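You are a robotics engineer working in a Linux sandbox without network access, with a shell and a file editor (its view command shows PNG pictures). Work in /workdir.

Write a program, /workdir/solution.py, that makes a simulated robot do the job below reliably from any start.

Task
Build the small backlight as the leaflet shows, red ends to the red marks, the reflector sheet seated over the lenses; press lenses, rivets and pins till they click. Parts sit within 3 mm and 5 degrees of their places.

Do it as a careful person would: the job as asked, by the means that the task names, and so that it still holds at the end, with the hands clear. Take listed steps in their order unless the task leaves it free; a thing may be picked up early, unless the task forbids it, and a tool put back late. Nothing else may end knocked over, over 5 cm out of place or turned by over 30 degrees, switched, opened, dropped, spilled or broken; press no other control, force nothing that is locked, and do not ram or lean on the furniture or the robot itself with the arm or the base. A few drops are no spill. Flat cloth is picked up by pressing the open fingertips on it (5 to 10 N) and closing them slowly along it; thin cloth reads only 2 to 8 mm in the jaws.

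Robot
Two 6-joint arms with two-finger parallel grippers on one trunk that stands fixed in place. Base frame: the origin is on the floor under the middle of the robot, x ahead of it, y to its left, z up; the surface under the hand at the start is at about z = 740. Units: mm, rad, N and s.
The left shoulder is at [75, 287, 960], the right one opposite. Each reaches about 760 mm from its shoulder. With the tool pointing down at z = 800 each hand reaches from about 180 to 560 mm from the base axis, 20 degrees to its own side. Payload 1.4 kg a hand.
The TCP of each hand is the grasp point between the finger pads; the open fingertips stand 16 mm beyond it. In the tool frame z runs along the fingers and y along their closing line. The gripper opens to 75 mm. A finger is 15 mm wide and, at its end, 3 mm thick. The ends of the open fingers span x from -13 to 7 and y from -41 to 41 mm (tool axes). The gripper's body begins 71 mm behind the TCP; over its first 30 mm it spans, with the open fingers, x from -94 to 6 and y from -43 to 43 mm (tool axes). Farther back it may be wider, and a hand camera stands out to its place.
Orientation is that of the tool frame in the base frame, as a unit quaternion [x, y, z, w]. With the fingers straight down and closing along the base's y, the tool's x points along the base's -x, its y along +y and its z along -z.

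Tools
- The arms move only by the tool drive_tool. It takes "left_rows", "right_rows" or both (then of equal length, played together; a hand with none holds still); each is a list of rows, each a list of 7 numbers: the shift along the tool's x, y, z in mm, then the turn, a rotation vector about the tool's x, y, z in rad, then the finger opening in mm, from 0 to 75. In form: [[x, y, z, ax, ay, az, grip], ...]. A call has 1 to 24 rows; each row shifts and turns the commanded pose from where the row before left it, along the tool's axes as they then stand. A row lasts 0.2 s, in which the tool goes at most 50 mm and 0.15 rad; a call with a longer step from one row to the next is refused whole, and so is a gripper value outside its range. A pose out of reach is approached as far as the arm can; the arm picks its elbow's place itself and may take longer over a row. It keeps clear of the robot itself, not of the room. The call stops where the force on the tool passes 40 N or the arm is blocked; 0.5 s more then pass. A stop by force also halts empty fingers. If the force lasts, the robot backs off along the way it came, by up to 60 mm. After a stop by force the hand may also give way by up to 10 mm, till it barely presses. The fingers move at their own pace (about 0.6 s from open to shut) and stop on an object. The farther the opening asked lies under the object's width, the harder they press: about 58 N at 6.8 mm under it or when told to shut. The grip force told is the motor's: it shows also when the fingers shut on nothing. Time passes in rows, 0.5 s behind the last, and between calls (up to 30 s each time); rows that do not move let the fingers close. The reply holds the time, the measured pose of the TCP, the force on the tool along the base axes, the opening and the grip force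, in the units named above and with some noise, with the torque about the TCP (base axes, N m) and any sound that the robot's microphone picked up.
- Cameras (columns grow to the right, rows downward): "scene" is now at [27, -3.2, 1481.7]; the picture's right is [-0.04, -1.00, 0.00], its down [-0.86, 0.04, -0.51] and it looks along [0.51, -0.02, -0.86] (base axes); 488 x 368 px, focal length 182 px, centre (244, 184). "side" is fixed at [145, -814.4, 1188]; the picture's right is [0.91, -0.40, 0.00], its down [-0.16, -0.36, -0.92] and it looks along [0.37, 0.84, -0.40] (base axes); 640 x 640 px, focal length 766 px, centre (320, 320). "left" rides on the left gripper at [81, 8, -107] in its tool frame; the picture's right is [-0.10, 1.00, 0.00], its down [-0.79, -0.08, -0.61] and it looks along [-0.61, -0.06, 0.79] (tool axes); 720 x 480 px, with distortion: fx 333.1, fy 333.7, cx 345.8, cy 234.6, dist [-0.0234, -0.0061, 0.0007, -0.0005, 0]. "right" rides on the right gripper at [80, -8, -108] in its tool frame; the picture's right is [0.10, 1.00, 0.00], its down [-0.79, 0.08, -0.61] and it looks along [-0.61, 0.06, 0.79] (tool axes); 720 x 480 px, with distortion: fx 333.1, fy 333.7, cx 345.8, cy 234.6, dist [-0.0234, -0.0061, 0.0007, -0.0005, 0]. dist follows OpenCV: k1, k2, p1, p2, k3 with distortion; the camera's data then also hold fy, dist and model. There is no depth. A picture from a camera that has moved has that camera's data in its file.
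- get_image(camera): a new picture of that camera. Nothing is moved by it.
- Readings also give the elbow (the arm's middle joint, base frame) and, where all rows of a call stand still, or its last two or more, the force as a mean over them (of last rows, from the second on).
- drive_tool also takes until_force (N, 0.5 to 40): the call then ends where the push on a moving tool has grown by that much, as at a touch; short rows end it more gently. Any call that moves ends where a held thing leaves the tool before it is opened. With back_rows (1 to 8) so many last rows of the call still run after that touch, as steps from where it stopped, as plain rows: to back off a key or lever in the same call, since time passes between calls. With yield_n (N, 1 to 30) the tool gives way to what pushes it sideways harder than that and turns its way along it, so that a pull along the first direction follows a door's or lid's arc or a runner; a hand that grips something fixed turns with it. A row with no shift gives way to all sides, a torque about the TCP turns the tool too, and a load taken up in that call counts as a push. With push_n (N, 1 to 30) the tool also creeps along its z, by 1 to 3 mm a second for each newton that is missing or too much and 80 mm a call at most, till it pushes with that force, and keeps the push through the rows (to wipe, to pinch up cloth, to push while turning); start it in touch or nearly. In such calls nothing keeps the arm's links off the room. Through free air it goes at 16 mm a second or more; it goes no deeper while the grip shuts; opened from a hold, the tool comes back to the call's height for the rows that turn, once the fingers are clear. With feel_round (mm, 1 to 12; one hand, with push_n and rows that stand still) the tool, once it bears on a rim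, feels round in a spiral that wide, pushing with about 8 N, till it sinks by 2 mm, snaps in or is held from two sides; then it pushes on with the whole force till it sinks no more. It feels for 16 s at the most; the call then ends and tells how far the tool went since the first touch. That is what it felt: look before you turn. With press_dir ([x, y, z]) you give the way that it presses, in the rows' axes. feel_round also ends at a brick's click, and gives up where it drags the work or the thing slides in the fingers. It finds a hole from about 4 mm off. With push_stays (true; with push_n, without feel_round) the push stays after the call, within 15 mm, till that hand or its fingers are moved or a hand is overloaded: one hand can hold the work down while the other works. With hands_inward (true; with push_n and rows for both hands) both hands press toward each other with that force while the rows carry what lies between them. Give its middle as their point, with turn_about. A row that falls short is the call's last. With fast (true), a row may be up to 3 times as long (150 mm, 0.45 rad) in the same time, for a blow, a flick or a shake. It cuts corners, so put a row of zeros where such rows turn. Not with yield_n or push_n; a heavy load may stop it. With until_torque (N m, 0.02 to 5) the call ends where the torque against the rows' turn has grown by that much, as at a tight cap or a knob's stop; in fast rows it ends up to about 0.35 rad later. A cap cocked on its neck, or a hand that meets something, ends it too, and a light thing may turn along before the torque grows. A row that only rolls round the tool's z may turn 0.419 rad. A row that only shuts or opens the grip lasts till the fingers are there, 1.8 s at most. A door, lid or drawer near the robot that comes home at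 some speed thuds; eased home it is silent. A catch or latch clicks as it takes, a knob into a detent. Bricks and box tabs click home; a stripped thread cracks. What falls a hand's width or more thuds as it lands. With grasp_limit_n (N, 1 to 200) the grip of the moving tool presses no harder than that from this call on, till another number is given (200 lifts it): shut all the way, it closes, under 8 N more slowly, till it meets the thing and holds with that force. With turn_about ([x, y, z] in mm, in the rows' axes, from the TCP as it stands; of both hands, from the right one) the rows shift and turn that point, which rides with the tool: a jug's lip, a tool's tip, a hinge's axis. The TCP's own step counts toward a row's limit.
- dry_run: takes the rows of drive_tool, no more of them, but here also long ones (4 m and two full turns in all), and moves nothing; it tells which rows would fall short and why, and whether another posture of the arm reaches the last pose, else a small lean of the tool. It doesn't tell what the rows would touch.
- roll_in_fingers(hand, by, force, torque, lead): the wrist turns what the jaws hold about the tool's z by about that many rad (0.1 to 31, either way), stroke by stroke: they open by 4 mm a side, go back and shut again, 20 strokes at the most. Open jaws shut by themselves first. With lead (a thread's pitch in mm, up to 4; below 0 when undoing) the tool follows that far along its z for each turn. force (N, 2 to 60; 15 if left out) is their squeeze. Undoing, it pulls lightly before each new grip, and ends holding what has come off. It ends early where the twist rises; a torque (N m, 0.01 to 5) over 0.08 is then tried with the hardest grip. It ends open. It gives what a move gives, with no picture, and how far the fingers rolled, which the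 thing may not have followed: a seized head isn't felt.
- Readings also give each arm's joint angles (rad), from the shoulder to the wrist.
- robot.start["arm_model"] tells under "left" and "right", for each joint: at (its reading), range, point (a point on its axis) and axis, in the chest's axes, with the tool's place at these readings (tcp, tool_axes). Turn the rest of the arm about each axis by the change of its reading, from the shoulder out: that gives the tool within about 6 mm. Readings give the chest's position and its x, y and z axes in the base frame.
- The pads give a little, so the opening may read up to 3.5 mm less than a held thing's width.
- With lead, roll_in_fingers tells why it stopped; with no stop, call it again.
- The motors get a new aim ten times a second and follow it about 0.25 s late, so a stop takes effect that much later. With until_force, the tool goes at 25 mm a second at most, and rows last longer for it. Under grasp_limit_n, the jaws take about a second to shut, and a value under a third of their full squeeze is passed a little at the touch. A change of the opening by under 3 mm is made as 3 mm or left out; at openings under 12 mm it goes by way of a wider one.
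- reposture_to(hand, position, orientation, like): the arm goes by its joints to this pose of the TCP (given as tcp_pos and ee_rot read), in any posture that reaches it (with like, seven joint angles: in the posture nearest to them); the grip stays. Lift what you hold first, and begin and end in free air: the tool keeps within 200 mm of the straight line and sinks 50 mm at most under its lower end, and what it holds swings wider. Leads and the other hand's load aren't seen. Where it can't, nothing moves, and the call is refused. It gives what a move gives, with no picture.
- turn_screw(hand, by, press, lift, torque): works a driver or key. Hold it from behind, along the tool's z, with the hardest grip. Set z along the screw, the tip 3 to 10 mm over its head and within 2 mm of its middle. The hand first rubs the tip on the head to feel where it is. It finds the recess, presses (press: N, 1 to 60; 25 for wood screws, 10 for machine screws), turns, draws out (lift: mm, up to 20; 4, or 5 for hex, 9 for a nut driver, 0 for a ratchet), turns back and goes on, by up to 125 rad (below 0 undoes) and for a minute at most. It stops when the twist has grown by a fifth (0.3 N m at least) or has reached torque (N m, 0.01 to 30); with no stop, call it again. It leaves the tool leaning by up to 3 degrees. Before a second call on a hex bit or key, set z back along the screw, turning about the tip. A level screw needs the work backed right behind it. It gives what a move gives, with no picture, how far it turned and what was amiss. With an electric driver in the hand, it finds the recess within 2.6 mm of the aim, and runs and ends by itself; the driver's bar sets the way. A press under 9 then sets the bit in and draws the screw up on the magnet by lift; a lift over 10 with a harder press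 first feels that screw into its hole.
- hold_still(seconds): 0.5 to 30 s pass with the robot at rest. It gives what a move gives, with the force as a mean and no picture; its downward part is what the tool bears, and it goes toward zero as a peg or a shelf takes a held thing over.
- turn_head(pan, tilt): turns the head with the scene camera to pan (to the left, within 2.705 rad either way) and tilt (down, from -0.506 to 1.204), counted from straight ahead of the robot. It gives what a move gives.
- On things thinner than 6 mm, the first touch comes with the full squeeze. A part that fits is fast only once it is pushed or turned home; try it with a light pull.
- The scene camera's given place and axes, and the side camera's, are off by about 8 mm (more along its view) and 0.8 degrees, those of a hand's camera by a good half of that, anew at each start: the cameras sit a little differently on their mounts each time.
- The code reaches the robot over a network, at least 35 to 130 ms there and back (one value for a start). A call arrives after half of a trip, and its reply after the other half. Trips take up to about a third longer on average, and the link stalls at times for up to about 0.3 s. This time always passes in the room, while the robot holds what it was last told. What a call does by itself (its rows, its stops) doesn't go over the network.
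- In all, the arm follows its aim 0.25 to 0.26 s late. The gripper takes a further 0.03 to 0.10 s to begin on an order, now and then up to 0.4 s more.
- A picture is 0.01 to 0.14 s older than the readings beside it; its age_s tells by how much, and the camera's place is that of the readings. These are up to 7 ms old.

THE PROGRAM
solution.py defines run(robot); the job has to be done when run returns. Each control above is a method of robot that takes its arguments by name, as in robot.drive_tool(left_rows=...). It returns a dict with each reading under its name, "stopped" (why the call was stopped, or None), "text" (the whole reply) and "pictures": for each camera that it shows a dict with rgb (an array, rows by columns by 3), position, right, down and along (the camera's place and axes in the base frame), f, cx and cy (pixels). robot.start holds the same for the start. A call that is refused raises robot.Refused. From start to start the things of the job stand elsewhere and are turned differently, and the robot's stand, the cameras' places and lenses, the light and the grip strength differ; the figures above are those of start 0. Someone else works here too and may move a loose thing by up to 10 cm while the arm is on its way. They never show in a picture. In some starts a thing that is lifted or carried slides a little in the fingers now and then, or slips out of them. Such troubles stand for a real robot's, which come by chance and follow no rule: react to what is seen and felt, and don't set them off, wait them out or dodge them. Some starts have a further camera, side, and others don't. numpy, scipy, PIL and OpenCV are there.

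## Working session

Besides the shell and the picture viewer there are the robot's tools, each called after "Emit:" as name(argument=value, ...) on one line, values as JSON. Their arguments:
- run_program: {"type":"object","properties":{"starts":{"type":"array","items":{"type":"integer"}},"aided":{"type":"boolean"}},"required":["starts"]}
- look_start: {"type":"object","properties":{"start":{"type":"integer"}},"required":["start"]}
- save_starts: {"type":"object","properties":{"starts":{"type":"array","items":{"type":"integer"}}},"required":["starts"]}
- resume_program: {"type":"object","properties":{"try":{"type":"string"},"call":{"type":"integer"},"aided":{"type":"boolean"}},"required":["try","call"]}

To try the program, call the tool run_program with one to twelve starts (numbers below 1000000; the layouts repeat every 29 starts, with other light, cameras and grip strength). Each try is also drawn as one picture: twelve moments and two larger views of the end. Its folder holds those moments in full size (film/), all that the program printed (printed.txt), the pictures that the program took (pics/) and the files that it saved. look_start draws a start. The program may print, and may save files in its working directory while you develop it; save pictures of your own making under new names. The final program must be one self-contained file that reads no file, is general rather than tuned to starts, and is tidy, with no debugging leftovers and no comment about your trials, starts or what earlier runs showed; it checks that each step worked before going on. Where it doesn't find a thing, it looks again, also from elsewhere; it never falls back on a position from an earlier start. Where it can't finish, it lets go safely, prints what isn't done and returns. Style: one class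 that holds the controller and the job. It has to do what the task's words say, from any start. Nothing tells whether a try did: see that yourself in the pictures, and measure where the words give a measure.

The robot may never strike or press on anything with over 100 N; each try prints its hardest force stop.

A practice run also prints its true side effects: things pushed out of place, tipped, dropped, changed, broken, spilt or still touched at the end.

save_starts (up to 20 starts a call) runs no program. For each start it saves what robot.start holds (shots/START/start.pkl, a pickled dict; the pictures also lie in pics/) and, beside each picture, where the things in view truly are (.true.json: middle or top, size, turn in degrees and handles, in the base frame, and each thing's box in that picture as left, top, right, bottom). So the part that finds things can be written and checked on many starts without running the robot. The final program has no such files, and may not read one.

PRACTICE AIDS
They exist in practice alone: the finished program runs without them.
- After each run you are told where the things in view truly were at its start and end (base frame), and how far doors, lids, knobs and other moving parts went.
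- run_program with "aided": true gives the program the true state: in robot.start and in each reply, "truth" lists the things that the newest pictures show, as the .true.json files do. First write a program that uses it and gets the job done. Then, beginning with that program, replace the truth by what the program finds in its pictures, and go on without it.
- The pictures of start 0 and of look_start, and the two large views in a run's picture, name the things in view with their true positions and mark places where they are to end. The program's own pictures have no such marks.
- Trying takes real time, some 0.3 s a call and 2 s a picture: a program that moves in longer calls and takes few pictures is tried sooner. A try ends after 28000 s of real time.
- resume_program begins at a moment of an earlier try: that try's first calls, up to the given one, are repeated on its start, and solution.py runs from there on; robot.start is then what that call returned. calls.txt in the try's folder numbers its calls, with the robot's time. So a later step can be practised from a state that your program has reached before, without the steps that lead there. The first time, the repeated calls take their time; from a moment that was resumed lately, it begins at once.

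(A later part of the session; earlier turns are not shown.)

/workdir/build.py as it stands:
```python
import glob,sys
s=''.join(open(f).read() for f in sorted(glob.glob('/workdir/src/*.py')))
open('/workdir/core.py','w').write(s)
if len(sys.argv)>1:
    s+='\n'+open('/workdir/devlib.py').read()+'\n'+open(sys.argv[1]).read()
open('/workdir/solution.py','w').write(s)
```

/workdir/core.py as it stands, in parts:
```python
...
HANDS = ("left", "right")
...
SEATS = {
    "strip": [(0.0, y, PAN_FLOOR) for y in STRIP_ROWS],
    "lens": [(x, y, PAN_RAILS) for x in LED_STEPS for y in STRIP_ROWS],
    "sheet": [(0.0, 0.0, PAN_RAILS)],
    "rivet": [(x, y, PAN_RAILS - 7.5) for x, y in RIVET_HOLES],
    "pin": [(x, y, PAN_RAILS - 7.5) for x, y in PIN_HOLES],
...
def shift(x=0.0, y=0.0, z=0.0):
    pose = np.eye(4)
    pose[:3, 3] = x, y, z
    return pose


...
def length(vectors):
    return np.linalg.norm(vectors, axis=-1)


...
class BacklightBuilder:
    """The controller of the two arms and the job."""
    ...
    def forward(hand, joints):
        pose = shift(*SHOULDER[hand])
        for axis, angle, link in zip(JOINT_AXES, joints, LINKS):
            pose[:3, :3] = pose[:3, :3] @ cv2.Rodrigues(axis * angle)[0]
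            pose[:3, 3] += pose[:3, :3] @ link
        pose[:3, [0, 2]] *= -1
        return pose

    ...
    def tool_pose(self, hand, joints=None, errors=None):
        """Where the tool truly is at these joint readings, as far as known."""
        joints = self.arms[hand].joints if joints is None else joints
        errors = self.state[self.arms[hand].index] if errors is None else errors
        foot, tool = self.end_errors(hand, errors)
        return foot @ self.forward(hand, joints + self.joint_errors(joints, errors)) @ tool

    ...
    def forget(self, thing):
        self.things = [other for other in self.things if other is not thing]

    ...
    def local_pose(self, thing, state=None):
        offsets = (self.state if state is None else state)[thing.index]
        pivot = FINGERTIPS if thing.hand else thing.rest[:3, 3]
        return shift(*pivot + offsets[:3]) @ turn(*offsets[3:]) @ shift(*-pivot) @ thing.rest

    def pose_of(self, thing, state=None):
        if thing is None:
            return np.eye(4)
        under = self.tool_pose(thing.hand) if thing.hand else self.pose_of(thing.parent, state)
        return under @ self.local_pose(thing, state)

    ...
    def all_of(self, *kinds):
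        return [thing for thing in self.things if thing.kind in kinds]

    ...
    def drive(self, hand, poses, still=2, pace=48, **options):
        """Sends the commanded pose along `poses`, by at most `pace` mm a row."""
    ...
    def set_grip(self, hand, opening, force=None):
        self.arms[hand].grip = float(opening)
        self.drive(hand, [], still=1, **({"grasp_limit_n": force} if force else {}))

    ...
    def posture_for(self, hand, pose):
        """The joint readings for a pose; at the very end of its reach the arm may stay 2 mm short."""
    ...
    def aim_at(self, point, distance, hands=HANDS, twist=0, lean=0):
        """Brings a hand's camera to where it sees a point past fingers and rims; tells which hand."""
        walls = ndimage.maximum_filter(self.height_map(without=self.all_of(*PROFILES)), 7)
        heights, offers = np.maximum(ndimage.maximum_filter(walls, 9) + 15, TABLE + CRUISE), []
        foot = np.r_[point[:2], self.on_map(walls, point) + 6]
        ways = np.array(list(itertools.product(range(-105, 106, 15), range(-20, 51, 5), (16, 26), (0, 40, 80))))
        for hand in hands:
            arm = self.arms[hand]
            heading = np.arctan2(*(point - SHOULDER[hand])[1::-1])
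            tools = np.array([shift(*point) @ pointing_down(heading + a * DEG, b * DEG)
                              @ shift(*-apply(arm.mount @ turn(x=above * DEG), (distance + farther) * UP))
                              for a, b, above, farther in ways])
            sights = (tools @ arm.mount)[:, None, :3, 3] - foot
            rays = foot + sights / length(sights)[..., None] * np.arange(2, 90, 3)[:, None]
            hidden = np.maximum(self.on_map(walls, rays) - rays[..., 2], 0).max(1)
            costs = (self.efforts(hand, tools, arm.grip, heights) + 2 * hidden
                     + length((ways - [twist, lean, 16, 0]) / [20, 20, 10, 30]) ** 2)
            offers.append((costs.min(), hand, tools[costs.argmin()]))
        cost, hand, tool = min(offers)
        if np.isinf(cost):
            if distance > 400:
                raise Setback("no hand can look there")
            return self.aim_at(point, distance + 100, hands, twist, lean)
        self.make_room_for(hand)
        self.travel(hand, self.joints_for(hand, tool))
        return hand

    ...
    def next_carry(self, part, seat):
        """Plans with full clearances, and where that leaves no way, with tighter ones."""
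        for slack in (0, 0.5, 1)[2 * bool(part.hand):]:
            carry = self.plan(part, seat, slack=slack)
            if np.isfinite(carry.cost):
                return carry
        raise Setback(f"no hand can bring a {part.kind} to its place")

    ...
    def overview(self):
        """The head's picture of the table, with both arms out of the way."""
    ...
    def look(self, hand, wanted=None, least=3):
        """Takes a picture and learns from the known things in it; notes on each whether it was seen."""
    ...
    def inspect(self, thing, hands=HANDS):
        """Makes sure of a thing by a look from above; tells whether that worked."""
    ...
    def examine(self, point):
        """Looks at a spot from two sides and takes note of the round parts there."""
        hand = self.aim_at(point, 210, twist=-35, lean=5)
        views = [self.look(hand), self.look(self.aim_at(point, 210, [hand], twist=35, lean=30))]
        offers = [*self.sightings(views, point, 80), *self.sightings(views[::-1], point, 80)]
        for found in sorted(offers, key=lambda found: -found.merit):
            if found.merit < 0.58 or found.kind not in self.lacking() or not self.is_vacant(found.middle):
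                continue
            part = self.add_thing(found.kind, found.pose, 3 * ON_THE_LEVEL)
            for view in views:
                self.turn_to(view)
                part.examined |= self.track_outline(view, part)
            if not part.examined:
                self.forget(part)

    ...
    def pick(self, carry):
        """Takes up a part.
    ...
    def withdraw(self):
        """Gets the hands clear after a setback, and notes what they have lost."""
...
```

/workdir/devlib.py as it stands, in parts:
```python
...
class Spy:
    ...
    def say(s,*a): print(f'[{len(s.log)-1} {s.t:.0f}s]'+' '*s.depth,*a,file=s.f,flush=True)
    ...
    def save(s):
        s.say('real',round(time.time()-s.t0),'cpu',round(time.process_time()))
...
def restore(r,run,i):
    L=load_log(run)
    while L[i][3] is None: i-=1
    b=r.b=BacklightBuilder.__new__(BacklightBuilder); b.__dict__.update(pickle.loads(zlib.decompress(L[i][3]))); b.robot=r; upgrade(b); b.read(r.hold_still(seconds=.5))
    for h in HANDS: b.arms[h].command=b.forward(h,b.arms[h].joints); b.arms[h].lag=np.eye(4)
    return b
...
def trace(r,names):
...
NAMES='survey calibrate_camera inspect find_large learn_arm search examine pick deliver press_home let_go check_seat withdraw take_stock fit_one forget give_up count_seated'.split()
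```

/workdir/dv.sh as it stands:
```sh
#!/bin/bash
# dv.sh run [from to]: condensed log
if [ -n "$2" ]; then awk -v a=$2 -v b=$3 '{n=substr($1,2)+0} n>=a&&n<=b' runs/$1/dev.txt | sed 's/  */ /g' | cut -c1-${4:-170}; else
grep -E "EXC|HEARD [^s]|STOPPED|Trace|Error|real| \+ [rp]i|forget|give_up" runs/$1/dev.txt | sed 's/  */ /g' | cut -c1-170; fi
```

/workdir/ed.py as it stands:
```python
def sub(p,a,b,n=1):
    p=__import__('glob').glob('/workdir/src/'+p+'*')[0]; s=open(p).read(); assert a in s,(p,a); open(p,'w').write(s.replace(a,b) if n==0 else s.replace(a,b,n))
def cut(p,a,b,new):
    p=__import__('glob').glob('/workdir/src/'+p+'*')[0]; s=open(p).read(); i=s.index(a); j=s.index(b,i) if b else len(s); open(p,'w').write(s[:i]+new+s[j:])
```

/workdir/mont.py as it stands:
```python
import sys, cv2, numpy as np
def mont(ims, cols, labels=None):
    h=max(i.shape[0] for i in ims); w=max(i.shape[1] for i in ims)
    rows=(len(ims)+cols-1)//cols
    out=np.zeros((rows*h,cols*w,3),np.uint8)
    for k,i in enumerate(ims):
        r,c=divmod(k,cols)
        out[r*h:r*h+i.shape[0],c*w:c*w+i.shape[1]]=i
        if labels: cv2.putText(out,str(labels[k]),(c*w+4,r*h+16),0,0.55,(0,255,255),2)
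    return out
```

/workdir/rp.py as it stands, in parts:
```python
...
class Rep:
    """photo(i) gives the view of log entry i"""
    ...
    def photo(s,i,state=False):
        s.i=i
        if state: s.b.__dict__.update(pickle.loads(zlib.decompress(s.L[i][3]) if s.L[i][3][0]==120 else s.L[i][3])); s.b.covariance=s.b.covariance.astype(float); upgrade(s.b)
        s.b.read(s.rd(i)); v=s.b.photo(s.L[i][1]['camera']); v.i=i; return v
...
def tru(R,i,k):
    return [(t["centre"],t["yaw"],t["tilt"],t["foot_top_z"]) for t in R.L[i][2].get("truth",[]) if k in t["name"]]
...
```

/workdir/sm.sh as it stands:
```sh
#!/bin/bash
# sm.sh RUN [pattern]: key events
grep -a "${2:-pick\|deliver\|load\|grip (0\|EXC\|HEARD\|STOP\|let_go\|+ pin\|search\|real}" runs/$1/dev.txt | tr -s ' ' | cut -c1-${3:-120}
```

Emit:
run_program(starts=[160,191,198,177], aided=true)

```text
start 160: the program ran to its end; ended at 1867 s after 863 calls; force stops 0; side effects: none; picture: runs/033_start160/film.png
truly, at the start (base frame, mm): small backlight pan middle [484.0, 128.0, 759.0], turned -90.0 degrees; short backlight strip middle [453.0, -112.0, 765.0], turned -4.0 degrees; short backlight strip middle [449.0, -162.0, 765.0], turned -4.0 degrees; small reflector sheet middle [466.0, 533.0, 753.0], turned 32.0 degrees; clip-on lens middle [301.0, -209.0, 765.0], turned -94.0 degrees; clip-on lens middle [343.0, -211.0, 765.0], turned -94.0 degrees; clip-on lens middle [385.0, -214.0, 765.0], turned -94.0 degrees; clip-on lens middle [427.0, -217.0, 765.0], turned -94.0 degrees; clip-on lens middle [297.0, -258.0, 765.0], turned -94.0 degrees; clip-on lens middle [339.0, -261.0, 765.0], turned -94.0 degrees; clip-on lens middle [381.0, -264.0, 765.0], turned -94.0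 degrees; clip-on lens middle [423.0, -267.0, 765.0], turned -94.0 degrees; push rivet middle [551.0, -382.0, 749.0], turned 91.0 degrees; push rivet middle [714.0, -242.0, 749.0], turned -145.0 degrees; push rivet middle [481.0, -397.0, 749.0], turned -136.0 degrees; push rivet middle [762.0, -329.0, 749.0], turned 77.0 degrees
truly, at the end (base frame, mm): small backlight pan middle [484.0, 127.0, 759.0], turned -90.0 degrees; short backlight strip middle [518.0, 126.0, 751.0], turned -90.0 degrees; short backlight strip middle [450.0, 126.0, 751.0], turned -90.0 degrees; small reflector sheet middle [467.0, 533.0, 753.0], turned 31.0 degrees; clip-on lens middle [365.0, -155.0, 766.0], turned -87.0 degrees; clip-on lens middle [518.0, 91.0, 755.0], turned -68.0 degrees; clip-on lens middle [518.0, 161.0, 755.0], turned -50.0 degrees; clip-on lens middle [518.0, 23.0, 755.0], turned -61.0 degrees; clip-on lens middle [474.0, -5.0, 755.0], turned -57.0 degrees; clip-on lens middle [518.0, 229.0, 755.0], turned -39.0 degrees; clip-on lens middle [489.0, -71.0, 744.0], turned -60.0 degrees; clip-on lens middle [450.0, 23.0, 755.0], turned -72.0 degrees; push rivet middle [551.0, -382.0, 749.0], turned 91.0 degrees; push rivet middle [714.0, -242.0, 749.0], turned -145.0 degrees; push rivet middle [481.0, -397.0, 749.0], turned -136.0 degrees; push rivet middle [762.0, -329.0, 749.0], turned 77.0 degrees
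Setback: fake: the held thing left the tool
Setback: the lens did not come into the jaws
Setback: fake: the held thing left the tool
Setback: the lens is not where it was
Setback: fake: the held thing left the tool
Setback: the lens did not come into the jaws
Setback: fake: the held thing left the tool
dev stop

start 191: the program ran to its end; ended at 442 s after 239 calls; force stops 0; side effects: none; picture: runs/033_start191/film.png
truly, at the start (base frame, mm): small backlight pan middle [457.0, 170.0, 759.0], turned 12.0 degrees; short backlight strip middle [428.0, -108.0, 765.0], turned 0.0 degrees; short backlight strip middle [428.0, -158.0, 765.0], turned 0.0 degrees; small reflector sheet middle [470.0, 468.0, 753.0], turned -10.0 degrees; clip-on lens middle [284.0, -216.0, 765.0], turned -90.0 degrees; clip-on lens middle [326.0, -216.0, 765.0], turned -90.0 degrees; clip-on lens middle [368.0, -216.0, 765.0], turned -90.0 degrees; clip-on lens middle [410.0, -215.0, 765.0], turned -90.0 degrees; clip-on lens middle [284.0, -266.0, 765.0], turned -90.0 degrees; clip-on lens middle [326.0, -266.0, 765.0], turned -90.0 degrees; clip-on lens middle [368.0, -266.0, 765.0], turned -90.0 degrees; clip-on lens middle [410.0, -265.0, 765.0], turned -90.0 degrees; push rivet middle [315.0, -352.0, 749.0], turned -11.0 degrees; push rivet middle [659.0, -257.0, 749.0], turned -51.0 degrees; push rivet middle [293.0, -1.0, 749.0], turned 80.0 degrees; push rivet middle [543.0, -346.0, 749.0], turned -57.0 degrees
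truly, at the end (base frame, mm): small backlight pan middle [457.0, 170.0, 759.0], turned 12.0 degrees; short backlight strip middle [465.0, 136.0, 751.0], turned 11.0 degrees; short backlight strip middle [451.0, 203.0, 755.0], turned -168.0 degrees; small reflector sheet middle [470.0, 468.0, 753.0], turned -10.0 degrees; clip-on lens middle [284.0, -216.0, 765.0], turned -90.0 degrees; clip-on lens middle [326.0, -216.0, 765.0], turned -90.0 degrees; clip-on lens middle [368.0, -216.0, 765.0], turned -90.0 degrees; clip-on lens middle [410.0, -215.0, 765.0], turned -90.0 degrees; clip-on lens middle [284.0, -266.0, 765.0], turned -90.0 degrees; clip-on lens middle [326.0, -266.0, 765.0], turned -90.0 degrees; clip-on lens middle [368.0, -266.0, 765.0], turned -90.0 degrees; clip-on lens middle [410.0, -265.0, 765.0], turned -90.0 degrees; push rivet middle [315.0, -352.0, 749.0], turned -11.0 degrees; push rivet middle [659.0, -257.0, 749.0], turned -51.0 degrees; push rivet middle [293.0, -1.0, 749.0], turned 80.0 degrees; push rivet middle [543.0, -346.0, 749.0], turned -57.0 degrees
Setback: fake: the held thing left the tool
Setback: the strip is not in its seat
Setback: the strip is not in its seat
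Setback: the strip is not in its seat
Setback: the strip is not in its seat
Setback: the strip is not in its seat
Stopped because the strip is not in its seat. Not fitted: 1 x strip, 8 x lens, 1 x sheet, 4 x rivet, 4 x pin

start 198: the program ran to its end; ended at 1441 s after 839 calls; force stops 0; side effects: none; picture: runs/033_start198/film.png
truly, at the start (base frame, mm): small backlight pan middle [417.0, 236.0, 759.0], turned -87.0 degrees; short backlight strip middle [405.0, -23.0, 765.0], turned 0.0 degrees; short backlight strip middle [405.0, -73.0, 765.0], turned 0.0 degrees; small reflector sheet middle [445.0, 640.0, 753.0], turned -17.0 degrees; clip-on lens middle [260.0, -130.0, 765.0], turned -90.0 degrees; clip-on lens middle [302.0, -130.0, 765.0], turned -90.0 degrees; clip-on lens middle [344.0, -130.0, 765.0], turned -90.0 degrees; clip-on lens middle [386.0, -130.0, 765.0], turned -90.0 degrees; clip-on lens middle [260.0, -180.0, 765.0], turned -90.0 degrees; clip-on lens middle [302.0, -180.0, 765.0], turned -90.0 degrees; clip-on lens middle [344.0, -180.0, 765.0], turned -90.0 degrees; clip-on lens middle [386.0, -180.0, 765.0], turned -90.0 degrees; push rivet middle [274.0, 71.0, 749.0], turned 36.0 degrees; push rivet middle [570.0, -253.0, 749.0], turned -104.0 degrees; push rivet middle [325.0, -232.0, 749.0], turned -98.0 degrees; push rivet middle [573.0, 41.0, 749.0], turned -38.0 degrees
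truly, at the end (base frame, mm): small backlight pan middle [417.0, 236.0, 759.0], turned -87.0 degrees; short backlight strip middle [452.0, 236.0, 751.0], turned -87.0 degrees; short backlight strip middle [384.0, 232.0, 751.0], turned -87.0 degrees; small reflector sheet middle [416.0, 234.0, 764.0], turned -87.0 degrees; clip-on lens middle [457.0, 133.0, 755.0], turned -47.0 degrees; clip-on lens middle [454.0, 201.0, 755.0], turned -47.0 degrees; clip-on lens middle [450.0, 271.0, 755.0], turned -37.0 degrees; clip-on lens middle [390.0, 129.0, 755.0], turned -67.0 degrees; clip-on lens middle [446.0, 338.0, 755.0], turned -20.0 degrees; clip-on lens middle [386.0, 197.0, 755.0], turned -47.0 degrees; clip-on lens middle [382.0, 267.0, 755.0], turned -27.0 degrees; clip-on lens middle [378.0, 335.0, 755.0], turned -26.0 degrees; push rivet middle [224.0, 144.0, 749.0], turned 85.0 degrees; push rivet middle [362.0, 161.0, 753.0], turned -134.0 degrees; push rivet middle [480.0, 167.0, 753.0], turned -67.0 degrees; push rivet middle [473.0, 307.0, 753.0], turned 16.0 degrees
Setback: fake: the held thing left the tool
Setback: fake: the held thing left the tool
Setback: fake: the held thing left the tool
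Setback: fake: the held thing left the tool
Setback: the rivet is not where it was
Setback: the rivet did not come into the jaws
Setback: the rivet did not come into the jaws
Setback: the rivet did not come into the jaws
Setback: the rivet did not come into the jaws
Setback: the rivet has turned in the fingers
Setback: the rivet has turned in the fingers
Stopped because the rivet has turned in the fingers. Not fitted: 1 x rivet, 4 x pin

start 177: the program ran to its end; ended at 1718 s after 892 calls; force stops 0; side effects: bl lens1 is still touched; picture: runs/033_start177/film.png
truly, at the start (base frame, mm): small backlight pan middle [522.0, 129.0, 759.0], turned -91.0 degrees; short backlight strip middle [505.0, -123.0, 765.0], turned 0.0 degrees; short backlight strip middle [505.0, -173.0, 765.0], turned 0.0 degrees; small reflector sheet middle [504.0, 531.0, 753.0], turned 128.0 degrees; clip-on lens middle [360.0, -230.0, 765.0], turned -90.0 degrees; clip-on lens middle [402.0, -230.0, 765.0], turned -90.0 degrees; clip-on lens middle [444.0, -230.0, 765.0], turned -90.0 degrees; clip-on lens middle [486.0, -230.0, 765.0], turned -90.0 degrees; clip-on lens middle [360.0, -280.0, 765.0], turned -90.0 degrees; clip-on lens middle [402.0, -280.0, 765.0], turned -90.0 degrees; clip-on lens middle [444.0, -280.0, 765.0], turned -90.0 degrees; clip-on lens middle [486.0, -280.0, 765.0], turned -90.0 degrees; push rivet middle [630.0, -363.0, 749.0], turned -46.0 degrees; push rivet middle [354.0, -14.0, 749.0], turned -8.0 degrees; push rivet middle [705.0, -311.0, 749.0], turned -112.0 degrees; push rivet middle [724.0, 181.0, 749.0], turned 165.0 degrees
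truly, at the end (base frame, mm): small backlight pan middle [522.0, 128.0, 759.0], turned -91.0 degrees; short backlight strip middle [557.0, 126.0, 751.0], turned -91.0 degrees; short backlight strip middle [488.0, 128.0, 751.0], turned -91.0 degrees; small reflector sheet middle [504.0, 531.0, 753.0], turned 128.0 degrees; clip-on lens middle [550.0, -11.0, 755.0], turned 136.0 degrees; clip-on lens middle [520.0, 93.0, 787.0], turned -149.0 degrees; clip-on lens middle [444.0, -230.0, 765.0], turned -90.0 degrees; clip-on lens middle [555.0, 23.0, 755.0], turned -89.0 degrees; clip-on lens middle [360.0, -280.0, 765.0], turned -90.0 degrees; clip-on lens middle [402.0, -280.0, 765.0], turned -90.0 degrees; clip-on lens middle [444.0, -280.0, 765.0], turned -90.0 degrees; clip-on lens middle [530.0, 3.0, 755.0], turned 73.0 degrees; push rivet middle [630.0, -363.0, 749.0], turned -46.0 degrees; push rivet middle [354.0, -14.0, 749.0], turned -8.0 degrees; push rivet middle [705.0, -311.0, 749.0], turned -112.0 degrees; push rivet middle [724.0, 181.0, 749.0], turned 165.0 degrees
Setback: fake: the held thing left the tool
Setback: the lens did not come into the jaws
Setback: fake: the held thing left the tool
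dev stop
```

```bash
cd /workdir; for s in 160 191 198 177; do echo == $s; ./sm.sh 033_start$s "DROP\|EXC\| + lens#[3-9]\| + rivet#[3-9]\|real" 150 | grep -v "EXC.*fake"; done
```

```text
== 160
[119 248s] DROP lens [447. -50. 792.] [([365.0, -155.0, 766.0], -87.0, 0)]
[201 448s] + lens#30[479.5 581.8 740. ]y0t0
[214 465s] EXC RuntimeError('the lens did not come into the jaws')
[264 543s] DROP lens [485. 91. 785.] [([365.0, -155.0, 766.0], -87.0, 0), ([483.0, 60.0, 755.0], -63.0, 0)]
[275 564s] + lens#31[484.5 60.4 751. ]y0t0
[457 1021s] + lens#32[520.3 248.2 748. ]y0t0
[465 1036s] EXC RuntimeError('the lens is not where it was')
[496 1087s] DROP lens [490. 85. 800.] [([365.0, -155.0, 766.0], -87.0, 0), ([474.0, -5.0, 755.0], -57.0, 0)]
[523 1153s] + lens#33[478.1 -4.4 748. ]y0t0
[586 1311s] + lens#34[516.9 246.5 751. ]y0t0
[586 1311s] + lens#35[519.4 248.3 751. ]y0t0
[696 1581s] + lens#36[515.5 246.9 751. ]y0t0
[711 1604s] EXC RuntimeError('the lens did not come into the jaws')
[834 1790s] DROP lens [486. 23. 785.] [([365.0, -155.0, 766.0], -87.0, 0), ([489.0, -71.0, 744.0], -60.0, 0)]
[863 1867s] real 2700 cpu 424
== 191
[102 232s] DROP strip [426. 180. 867.] [([465.0, 136.0, 751.0], 11.0, 0), ([433.0, 184.0, 756.0], -8.0, 11)]
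[149 307s] EXC RuntimeError('the strip is not in its seat')
[172 341s] EXC RuntimeError('the strip is not in its seat')
[194 372s] EXC RuntimeError('the strip is not in its seat')
[215 405s] EXC RuntimeError('the strip is not in its seat')
[238 438s] EXC RuntimeError('the strip is not in its seat')
[239 442s] real 705 cpu 101
== 198
[79 220s] DROP strip [451. 190. 802.] [([449.0, 158.0, 768.0], -57.0, 8), ([405.0, -73.0, 765.0], 0.0, 0)]
[121 292s] DROP strip [410. 179. 810.] [([452.0, 236.0, 751.0], -87.0, 0), ([424.0, 152.0, 770.0], -60.0, 7)]
[278 510s] DROP lens [446. 339. 787.] [([420.0, 337.0, 755.0], -15.0, 0)]
[288 528s] + lens#30[420.5 337. 751. ]y0t0
[479 790s] DROP rivet [480. 166. 787.] [([362.0, 162.0, 757.0], 37.0, 76)]
[502 852s] + rivet#31[364.6 169.2 751.6]y-105t55
[652 1060s] EXC RuntimeError('the rivet is not where it was')
[723 1192s] + rivet#32[260.3 73.7 740. ]y0t0
[730 1210s] EXC RuntimeError('the rivet did not come into the jaws')
[741 1234s] + rivet#33[258.6 74.7 740. ]y0t0
[749 1252s] EXC RuntimeError('the rivet did not come into the jaws')
[760 1276s] + rivet#34[263.5 75.9 740. ]y0t0
[767 1294s] EXC RuntimeError('the rivet did not come into the jaws')
[778 1318s] + rivet#35[262.6 75.2 740. ]y0t0
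[785 1337s] EXC RuntimeError('the rivet did not come into the jaws')
[796 1360s] + rivet#36[260.5 72.8 740. ]y0t0
[806 1381s] EXC RuntimeError('the rivet has turned in the fingers')
[830 1421s] EXC RuntimeError('the rivet has turned in the fingers')
[839 1441s] real 2384 cpu 332
== 177
[167 367s] DROP lens [556. 22. 786.] [([525.0, 28.0, 755.0], -63.0, 0)]
[419 982s] EXC RuntimeError('the lens did not come into the jaws')
[599 1220s] DROP lens [519. 94. 801.] [([551.0, -11.0, 755.0], 130.0, 161), ([500.0, 2.0, 756.0], -164.0, 156), ([530.0, 3.0, 755.0], 73.0, 180)]
[621 1274s] + lens#30[503.9 2.7 751. ]y0t0
[693 1441s] + lens#31[596. 470.7 740. ]y0t0
[705 1465s] + lens#32[553.8 524.3 740. ]y0t0
[729 1523s] + lens#33[533.9 3.3 751. ]y0t0
[892 1718s] real 2701 cpu 350
```

```bash
cd /workdir && ./dv.sh 033_start177 167 182 110 | grep -v " mv "; echo ...; ./dv.sh 033_start177 395 600 130 | grep -v " mv \|look \|load w\| grip " | head -50; python3 sh.py 033_start177 $(./dv.sh 033_start177 168 182 | grep look | head -2 | awk '{print substr($1,2)}')
```

```text
[167 367s] DROP lens [556. 22. 786.] [([525.0, 28.0, 755.0], -63.0, 0)]
[167 367s] EXC RuntimeError('fake: the held thing left the tool')
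[167 367s] withdraw
[170 370s] grip (20,) 20.0 [559. 20.9 790.3]
[170 370s] forget lens#20[555.1 23.1 740. ]y0t0
[170 370s] take_stock
[173 376s] fit_one lens
[173 376s] search ['lens']
[174 376s] examine [555.1 23.1 752. ]
[176 386s] look left pan#9:8/0.17/d0.3 lens#14:52/0.37/d0.2 lens#15:53/0.17/d0.1 lens#16:56/0.21/d0.0 lens#17:
[178 390s] look left pan#9:4/0.22/d1.2 strip#13:5/0.35/d0.6 rivet#25:51/0.59/d0.3
[178 390s] examine [403. -41. 752.]
[181 401s] look right pan#9:4/0.16/d0.6 board#11:5/0.09/d0.3 lens#18:61/0.21/d0.2 rivet#22:71/0.14/d0.1 rivet#
...
[397 941s] deliver right lens#21[ 486. -279. 798.4]y0t0 cost8.0 lean32 -> [103. 0. 11.]
[402 949s] let_go right [103. 0. 11.] pan#9[522.6 127.4 740. ]y-91t0
[404 952s] pick left lens#21[520.3 24.4 751. ]y39t0 cost1.0 lean32 -> (103.0, 34.0, 11.0)
[408 963s] inspect lens#21[520.3 24.4 751. ]y39t0 ['left']
[419 982s] EXC RuntimeError('the lens did not come into the jaws')
[419 982s] withdraw
[420 984s] forget lens#21[531.7 33.4 751. ]y42t0
[420 984s] take_stock
[422 990s] fit_one lens
[422 990s] pick left lens#14[ 360.7 -229.7 761. ]y-0t0 cost1.7 lean40 -> (103.0, 34.0, 11.0)
[430 1009s] deliver left lens#14[ 360. -229.6 799.8]y-0t0 cost8.9 lean40 -> [103. 0. 11.]
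[435 1016s] let_go left [103. 0. 11.] pan#9[522.6 127.3 740. ]y-91t0
[437 1019s] pick left lens#14[520.3 24.4 751. ]y49t0 cost1.5 lean40 -> (103.0, 34.0, 11.0)
[439 1021s] inspect lens#14[520.3 24.4 751. ]y49t0 ['left']
[453 1041s] deliver left lens#14[525.8 41.4 788. ]y48t0 cost1.2 lean40 -> (103.0, 34.0, 11.0)
[457 1045s] press_home left 
[535 1138s] deliver left lens#14[541.1 28.6 771.3]y29t4 cost10.9 lean40 -> [103. 0. 11.]
[540 1144s] let_go left [103. 0. 11.] pan#9[522.2 127. 740. ]y-91t0
[542 1147s] pick left lens#14[520. 24. 751.]y49t0 cost1.7 lean40 -> (103.0, 34.0, 11.0)
[544 1149s] inspect lens#14[520. 24.2 751. ]y49t0 ['left']
[562 1173s] deliver left lens#14[521.4 19.6 787.7]y49t1 cost3.1 lean39 -> (103.0, 34.0, 11.0)
[566 1177s] press_home left 
[584 1200s] HEARD snap
[586 1201s] let_go left [103. 0. 3.] strip#12[556.9 126.3 748. ]y-91t0
[588 1204s] fit_one lens
[588 1204s] pick left lens#16[ 402.7 -229.8 761. ]y-0t0 cost1.7 lean40 -> (35.0, 34.0, 11.0)
[596 1216s] deliver left lens#16[ 401. -228.7 796. ]y-0t0 cost6.8 lean40 -> [35. 0. 11.]
[599 1220s] DROP lens [519. 94. 801.] [([551.0, -11.0, 755.0], 130.0, 161), ([500.0, 2.0, 756.0], -164.0, 156), ([530.0, 3.0, 755.
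[599 1220s] EXC RuntimeError('fake: the held thing left the tool')
[599 1220s] withdraw
```

View /workdir/tmp/m.png

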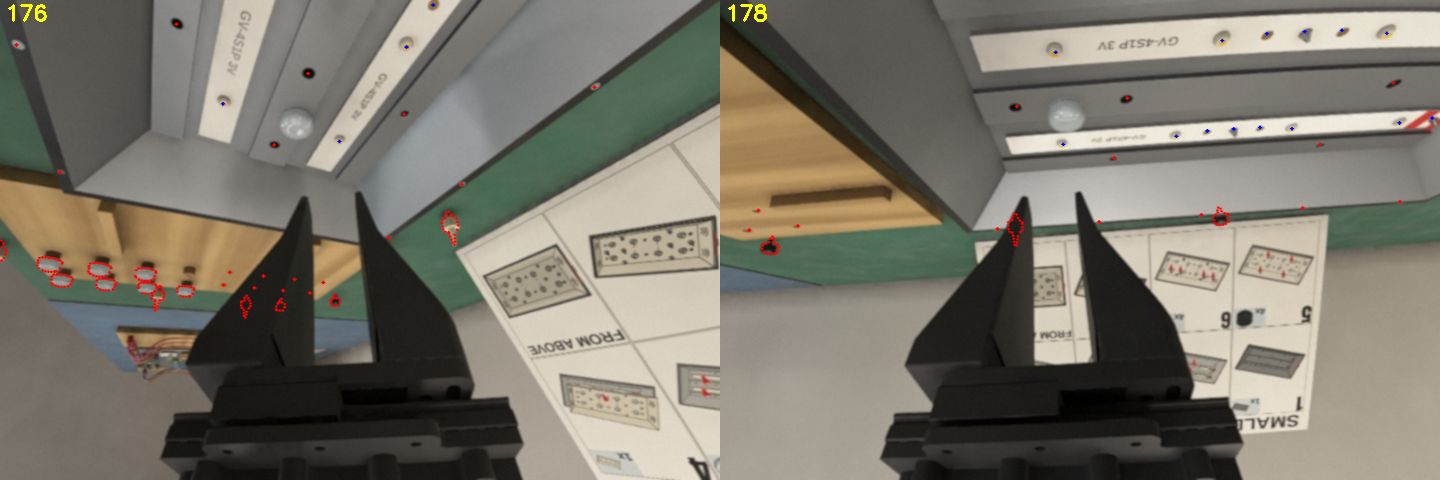

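```bash
cd /workdir && ./dv.sh 033_start198 479 731 150 | grep -v " mv \|look \|load w\| grip \|examine" | head -40; ./dv.sh 033_start198 640 652 150 | grep look;  ./dv.sh 033_start198 720 730 150 | grep look; python3 - <<'EOF'
from rp import *
R=Rep('033_start198'); last=None
for i in R.pics:
    t=[x for x in tru(R,i,'rivet') if x[0][0]<300]
    if t and t!=last: print(i,t); last=t
EOF
```

```text
[479 790s] DROP rivet [480. 166. 787.] [([362.0, 162.0, 757.0], 37.0, 76)]
[479 790s] EXC RuntimeError('fake: the held thing left the tool')
[479 790s] withdraw
[482 794s] forget rivet#25[478.9 165.6 740. ]y0t0
[482 794s] take_stock
[484 798s] inspect pan#9[417.8 233.9 740. ]y-87t0
[486 802s] fit_one rivet
[486 802s] search ['rivet']
[502 852s] + rivet#31[364.6 169.2 751.6]y-105t55
[502 852s] pick left rivet#28[ 325.2 -232. 740. ]y0t0 cost1.6 lean40 -> (70.0, 59.0, 3.5)
[510 878s] deliver left rivet#28[ 325. -231.1 778.7]y-0t0 cost1.0 lean40 -> (70.0, 59.0, 3.5)
[514 884s] press_home left 
[534 908s] HEARD snap
[536 910s] let_go left [70. 59. 3.5] pan#9[418.2 233.9 740. ]y-87t0
[538 913s] fit_one rivet
[538 913s] pick left rivet#23[572.9 40.8 740. ]y-1t0 cost1.2 lean32 -> (-70.0, 59.0, 3.5)
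[545 922s] deliver left rivet#23[574.7 41.1 777.3]y-0t0 cost0.1 lean32 -> (-70.0, 59.0, 3.5)
[549 927s] press_home left 
[554 934s] HEARD snap
[556 935s] let_go left [-70. 59. 3.5] pan#9[418.3 234.3 740. ]y-87t0
[558 938s] fit_one rivet
[558 938s] pick left rivet#31[364.6 169.1 751.6]y-107t55 cost9.1 lean0 -> (70.0, -59.0, 3.5)
[574 964s] deliver left rivet#31[364.9 164.7 783.7]y-107t53 cost0.0 lean1 -> (70.0, -59.0, 3.5)
[578 970s] press_home left 
[637 1036s] deliver left rivet#31[366.3 162.2 777.4]y-177t0 cost16.0 lean1 -> [287. 55. 740.]
[642 1045s] let_go left [287. 55. 740.] None
[644 1048s] pick left rivet#31[287. 55. 740.]y140t0 cost0.4 lean4 -> (70.0, -59.0, 3.5)
[646 1050s] inspect rivet#31[287. 55. 740.]y140t0 ['left']
[652 1060s] EXC RuntimeError('the rivet is not where it was')
[652 1060s] withdraw
[652 1060s] forget rivet#31[287. 55. 740.]y140t0
[652 1060s] take_stock
[654 1065s] inspect pan#9[418.1 234. 740. ]y-87t0
[656 1070s] fit_one rivet
[656 1070s] pick right rivet#22[ 570.2 -254. 758. ]y-179t180 cost44.0 lean129 -> [ 329. -238. 751.]
[665 1092s] deliver right rivet#22[ 570.4 -252. 795.5]y-180t179 cost42.2 lean128 -> [ 329. -238. 751.]
[670 1108s] let_go right [ 329. -238. 751.3] None
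[672 1110s] pick right rivet#22[ 329. -237.5 747. ]y-90t90 cost21.8 lean38 -> [ 25. -75. 3.]
[684 1128s] deliver right rivet#22[ 330.9 -233.7 784.4]y60t91 cost15.2 lean39 -> [ 65. -75. 3.]
[691 1143s] let_go right [ 65. -75. 3.] board#11[ 405.1 -105.6 740. ]y-0t0
[646 1050s] look left ('rivet', False) pin#24:66/0.44/d1.4 pin#26:117/0.20/d0.2
[648 1052s] look left ('rivet', False) pan#9:5/0.22/d0.6 sheet#10:5/0.32/d0.2 pin#24:58/0.21/d0.2 pin#26:66/0.19/d0.2 pin#29:58/0.27/d0.3
[650 1056s] look left ('rivet', False) pan#9:5/0.20/d0.2 sheet#10:5/0.34/d0.3 board#11:4/0.09/d0.6 pin#26:58/0.22/d0.1 pin#27:71/0.29/d0.0
[652 1060s] look left ('rivet', False) pan#9:5/0.19/d0.7 pin#24:53/0.29/d0.0 pin#26:69/0.24/d0.1
[721 1189s] look left pin#24:65/0.31/d0.2 pin#26:119/0.23/d0.4 pin#29:66/0.27/d0.1
[723 1192s] look left pan#9:4/0.12/d0.7 sheet#10:4/1.05/d0.8 board#11:3/0.05/d0.6 pin#27:66/0.32/d0.1
[725 1204s] look left ('rivet', True) rivet#32:70/0.69/d3.7 rivet#32:67/0.73/d3.1 pan#9:4/0.17/d1.4 pin#24:57/0.43/d0.1 pin#26:67/0.21/d0.1 rivet#32:7
[727 1206s] look left ('rivet', True) pin#24:48/0.31/d0.5 pin#26:61/0.23/d0.2 rivet#32:73/0.97/d1.4
5 [([274.0, 71.0, 749.0], 36.0, 0, [740.0, 758.0])]
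639 [([286.0, 56.0, 785.0], -39.0, 23, [774.0, 796.0])]
646 [([262.0, 73.0, 749.0], 155.0, 180, [740.0, 757.0])]
735 [([262.0, 73.0, 749.0], 156.0, 180, [740.0, 757.0])]
754 [([264.0, 73.0, 749.0], 163.0, 180, [740.0, 757.0])]
772 [([263.0, 72.0, 749.0], 164.0, 180, [740.0, 757.0])]
790 [([264.0, 72.0, 749.0], 164.0, 180, [740.0, 757.0])]
813 [([285.0, 91.0, 783.0], 130.0, 150, [771.0, 796.0])]
820 [([287.0, 101.0, 749.0], 125.0, 180, [740.0, 757.0])]
832 [([224.0, 130.0, 784.0], 78.0, 130, [771.0, 796.0])]
```

```bash
cd /workdir && python3 sh.py 033_start198 721 723 725 727 -c 200,30,500,230
```

```text
(no output)
```

View /workdir/tmp/m.png

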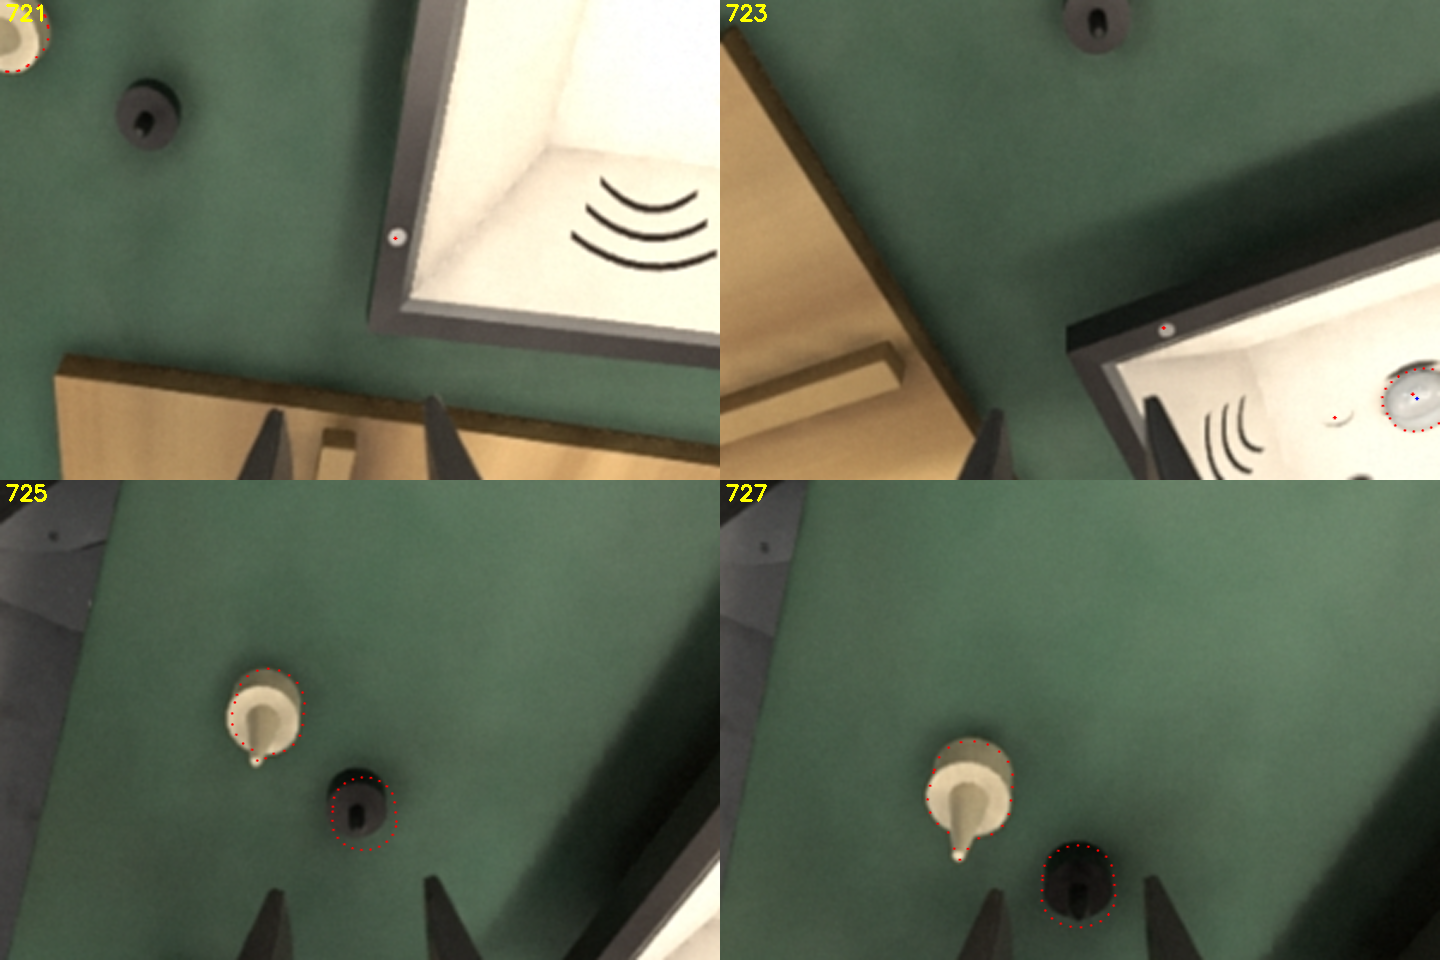

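```bash
cd /workdir && cat > tmp/a27.py <<'EOF'
from rp import *
import inspect,textwrap,core
R=Rep('033_start198'); b=R.b; R.photo(721,True)
b.make_room_for=lambda h:None
def travel(h,q): b.arms[h].joints=q
b.travel=travel
src=textwrap.dedent(inspect.getsource(BacklightBuilder.aim_at))
for W,v1,v2 in (('[20, 20, 10, 30]',(-35,5),(35,30)),('[30, 10, 10, 30]',(-35,5),(50,30)),('[25, 10, 10, 30]',(-45,10),(60,30))):
    d={}; exec(src.replace('[20, 20, 10, 30]',W),core.__dict__,d); print(W,v1,v2)
    for x in (260,340,420,560,700):
        out=[]
        for y in (70,230,-100,-300,500):
            p=np.array([x,y,752.]); S=[]; hs=HANDS
            for t,l in (v1,v2):
                h=d['aim_at'](b,p,210,hs,t,l); hs=[h]; s=(b.tool_pose(h)@b.arms[h].mount)[:3,3]-p; S.append(s/length(s))
            out.append('%2.0f/%2.0f/%2.0f'%tuple(np.degrees(np.arccos([S[0][2],S[1][2],min(S[0]@S[1],1)]))))
        print('  ',x,*out)
EOF
PYTHONPATH=$PYTHONPATH:.:.. python3 tmp/a27.py
```

```text
[20, 20, 10, 30] (-35, 5) (35, 30)
   260 27/27/26 22/27/24 22/47/38 22/27/24 27/47/40
   340 27/37/32 27/37/32 27/47/38 27/42/35 27/47/40
   420 32/52/43 27/52/44 27/52/42 27/47/38 27/52/44
   560 47/37/15 42/42/48 42/52/43 37/52/43 47/52/45
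   700 67/72/28 67/62/40 62/67/41 62/62/39 67/72/28
[30, 10, 10, 30] (-35, 5) (50, 30)
   260 27/27/33 27/27/33 27/52/49 27/47/58 27/52/51
   340 27/37/39 27/52/57 27/52/49 27/52/49 27/52/51
   420 27/52/51 27/52/51 27/52/49 27/52/49 27/52/51
   560 42/37/11 37/47/57 37/52/51 32/52/50 42/52/54
   700 57/67/28 57/62/14 57/62/26 52/57/25 57/62/26
[25, 10, 10, 30] (-45, 10) (60, 30)
   260 32/27/46 32/32/50 32/27/46 27/47/63 32/52/66
   340 32/37/54 32/52/66 32/52/65 32/52/65 32/52/66
   420 32/52/66 32/52/66 32/52/65 32/52/65 32/52/66
   560 42/37/11 37/47/64 42/52/53 37/52/68 42/52/54
   700 67/67/28 57/62/14 57/67/40 52/57/36 57/62/26
```

```bash
cd /workdir && cat > tmp/e.py <<'EOF'
from ed import *
sub('40_motion','[20, 20, 10, 30]','[25, 12, 10, 30]')
cut('55_look','''        hand = self.aim_at(point, 210, twist=-35''','''        offers = [*self''','''        side = (-1) ** self.failures
        hand = self.aim_at(point, 210, twist=-45 * side, lean=10)
        views = [self.look(hand), self.look(self.aim_at(point, 210, [hand], twist=60 * side, lean=30))]
''')
EOF
PYTHONPATH=. python3 tmp/e.py; grep -a "fit_one rivet" runs/032_start173/dev.txt | head -1; cat > tmp/t_res.py <<'EOF'

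def run(robot):
    r=Spy(robot); trace(r,NAMES); rng=np.random.default_rng(1)
    try:
        b=restore(r,'032_start173',IDX)
        for kind in ('pin','rivet'):
          for part,seat in zip(b.all_of(kind),SEATS[kind]):
            try:
                b.pick(b.next_carry(part,seat)); c=b.next_carry(part,seat); h=c.hand; a=b.arms[h]
            except Setback: b.withdraw(); continue
            T=shift(z=42)@b.pose_of(c.stop.parent)@c.end@inverse(b.local_pose(part))
            back=(b.tool_pose(h)-T)[:3,3]*[1,1,0]; back/=length(back)
            b.travel(h,b.posture_for(h,shift(*back*70)@T)); a.grip=30
            b.drive(h,[b.forward(h,b.posture_for(h,T))],1,rng.uniform(15,48))
            p=T[:3,3].copy(); p[2]=752; a.held=None; b.forget(part); b.set_grip(h,20); r.say('DROP',kind,p)
            h=b.aim_at(p,210,twist=-45,lean=10); b.look(h); b.look(b.aim_at(p,210,[h],twist=60,lean=30))
            print(kind,p.round(),[(t['centre'],t['yaw'],t['tilt']) for t in r.truth if kind in t['name']])
        for p in ([474,300,752],[474,160,752]):
            p=np.array(p,float); h=b.aim_at(p,210,twist=45,lean=10); b.look(h); b.look(b.aim_at(p,210,[h],twist=-60,lean=30))
        b.look(b.aim_at(np.array([474,230,740.]),380,lean=10)); b.overview()
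    except Exception: r.say(traceback.format_exc()); print(traceback.format_exc())
    r.save()
EOF
n=$(grep -a "fit_one rivet" runs/032_start173/dev.txt | head -1 | awk '{print substr($1,2)}'); sed -i "s/IDX/$n/" tmp/t_res.py; python3 build.py tmp/t_res.py
```

```text
[419 604s] fit_one rivet
```

Emit:
resume_program(try="032_start173", call=419, aided=true)

```text
start 173: the program ran to its end; ended at 892 s after 155 calls; force stops 1, the hardest at 40 N; side effects: bl pin0 on the floor; bl pin2 on the floor; picture: runs/034_start173/film.png
truly, at the start (base frame, mm): small backlight pan middle [477.0, 230.0, 759.0], turned -90.0 degrees; short backlight strip middle [455.0, -23.0, 765.0], turned 0.0 degrees; short backlight strip middle [455.0, -73.0, 765.0], turned 0.0 degrees; small reflector sheet middle [488.0, 633.0, 753.0], turned 21.0 degrees; clip-on lens middle [310.0, -130.0, 765.0], turned -90.0 degrees; clip-on lens middle [352.0, -130.0, 765.0], turned -90.0 degrees; clip-on lens middle [394.0, -130.0, 765.0], turned -90.0 degrees; clip-on lens middle [436.0, -130.0, 765.0], turned -90.0 degrees; clip-on lens middle [310.0, -180.0, 765.0], turned -90.0 degrees; clip-on lens middle [352.0, -180.0, 765.0], turned -90.0 degrees; clip-on lens middle [394.0, -180.0, 765.0], turned -90.0 degrees; clip-on lens middle [436.0, -180.0, 765.0], turned -90.0 degrees; push rivet middle [321.0, 146.0, 749.0], turned 170.0 degrees; push rivet middle [564.0, -249.0, 747.0], turned -125.0 degrees; push rivet middle [356.0, -294.0, 749.0], turned -57.0 degrees; push rivet middle [324.0, 77.0, 749.0], turned 144.0 degrees
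truly, at the end (base frame, mm): small backlight pan middle [477.0, 230.0, 759.0], turned -90.0 degrees; short backlight strip middle [511.0, 229.0, 751.0], turned -90.0 degrees; short backlight strip middle [444.0, 228.0, 751.0], turned -89.0 degrees; small reflector sheet middle [477.0, 229.0, 764.0], turned -89.0 degrees; clip-on lens middle [512.0, 126.0, 755.0], turned -49.0 degrees; clip-on lens middle [511.0, 194.0, 755.0], turned -39.0 degrees; clip-on lens middle [511.0, 332.0, 755.0], turned -40.0 degrees; clip-on lens middle [444.0, 193.0, 755.0], turned -40.0 degrees; clip-on lens middle [511.0, 264.0, 755.0], turned -29.0 degrees; clip-on lens middle [445.0, 125.0, 755.0], turned -49.0 degrees; clip-on lens middle [443.0, 263.0, 755.0], turned -30.0 degrees; clip-on lens middle [442.0, 331.0, 755.0], turned -29.0 degrees; push rivet middle [344.0, 180.0, 747.0], turned 176.0 degrees; push rivet middle [389.0, -59.0, 759.0], turned 86.0 degrees; push rivet middle [517.0, 227.0, 759.0], turned 91.0 degrees; push rivet middle [474.0, 134.0, 761.0], turned 176.0 degrees
pin [286. 114. 752.] []
pin [326. 179. 752.] []
rivet [323.  -4. 752.] [([321.0, 146.0, 749.0], 170.0, 0), ([389.0, -59.0, 759.0], 86.0, 90), ([356.0, -294.0, 749.0], -57.0, 0), ([324.0, 77.0, 749.0], 144.0, 0)]
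rivet [531. 295. 752.] [([321.0, 146.0, 749.0], 170.0, 0), ([389.0, -59.0, 759.0], 86.0, 90), ([517.0, 227.0, 759.0], 91.0, 90), ([324.0, 77.0, 749.0], 144.0, 0)]
rivet [417. 160. 752.] [([344.0, 180.0, 747.0], 176.0, 90), ([389.0, -59.0, 759.0], 86.0, 90), ([517.0, 227.0, 759.0], 91.0, 90), ([324.0, 77.0, 749.0], 144.0, 0)]
rivet [535. 160. 752.] [([344.0, 180.0, 747.0], 176.0, 90), ([389.0, -59.0, 759.0], 86.0, 90), ([517.0, 227.0, 759.0], 91.0, 90), ([474.0, 134.0, 761.0], 176.0, 0)]
```

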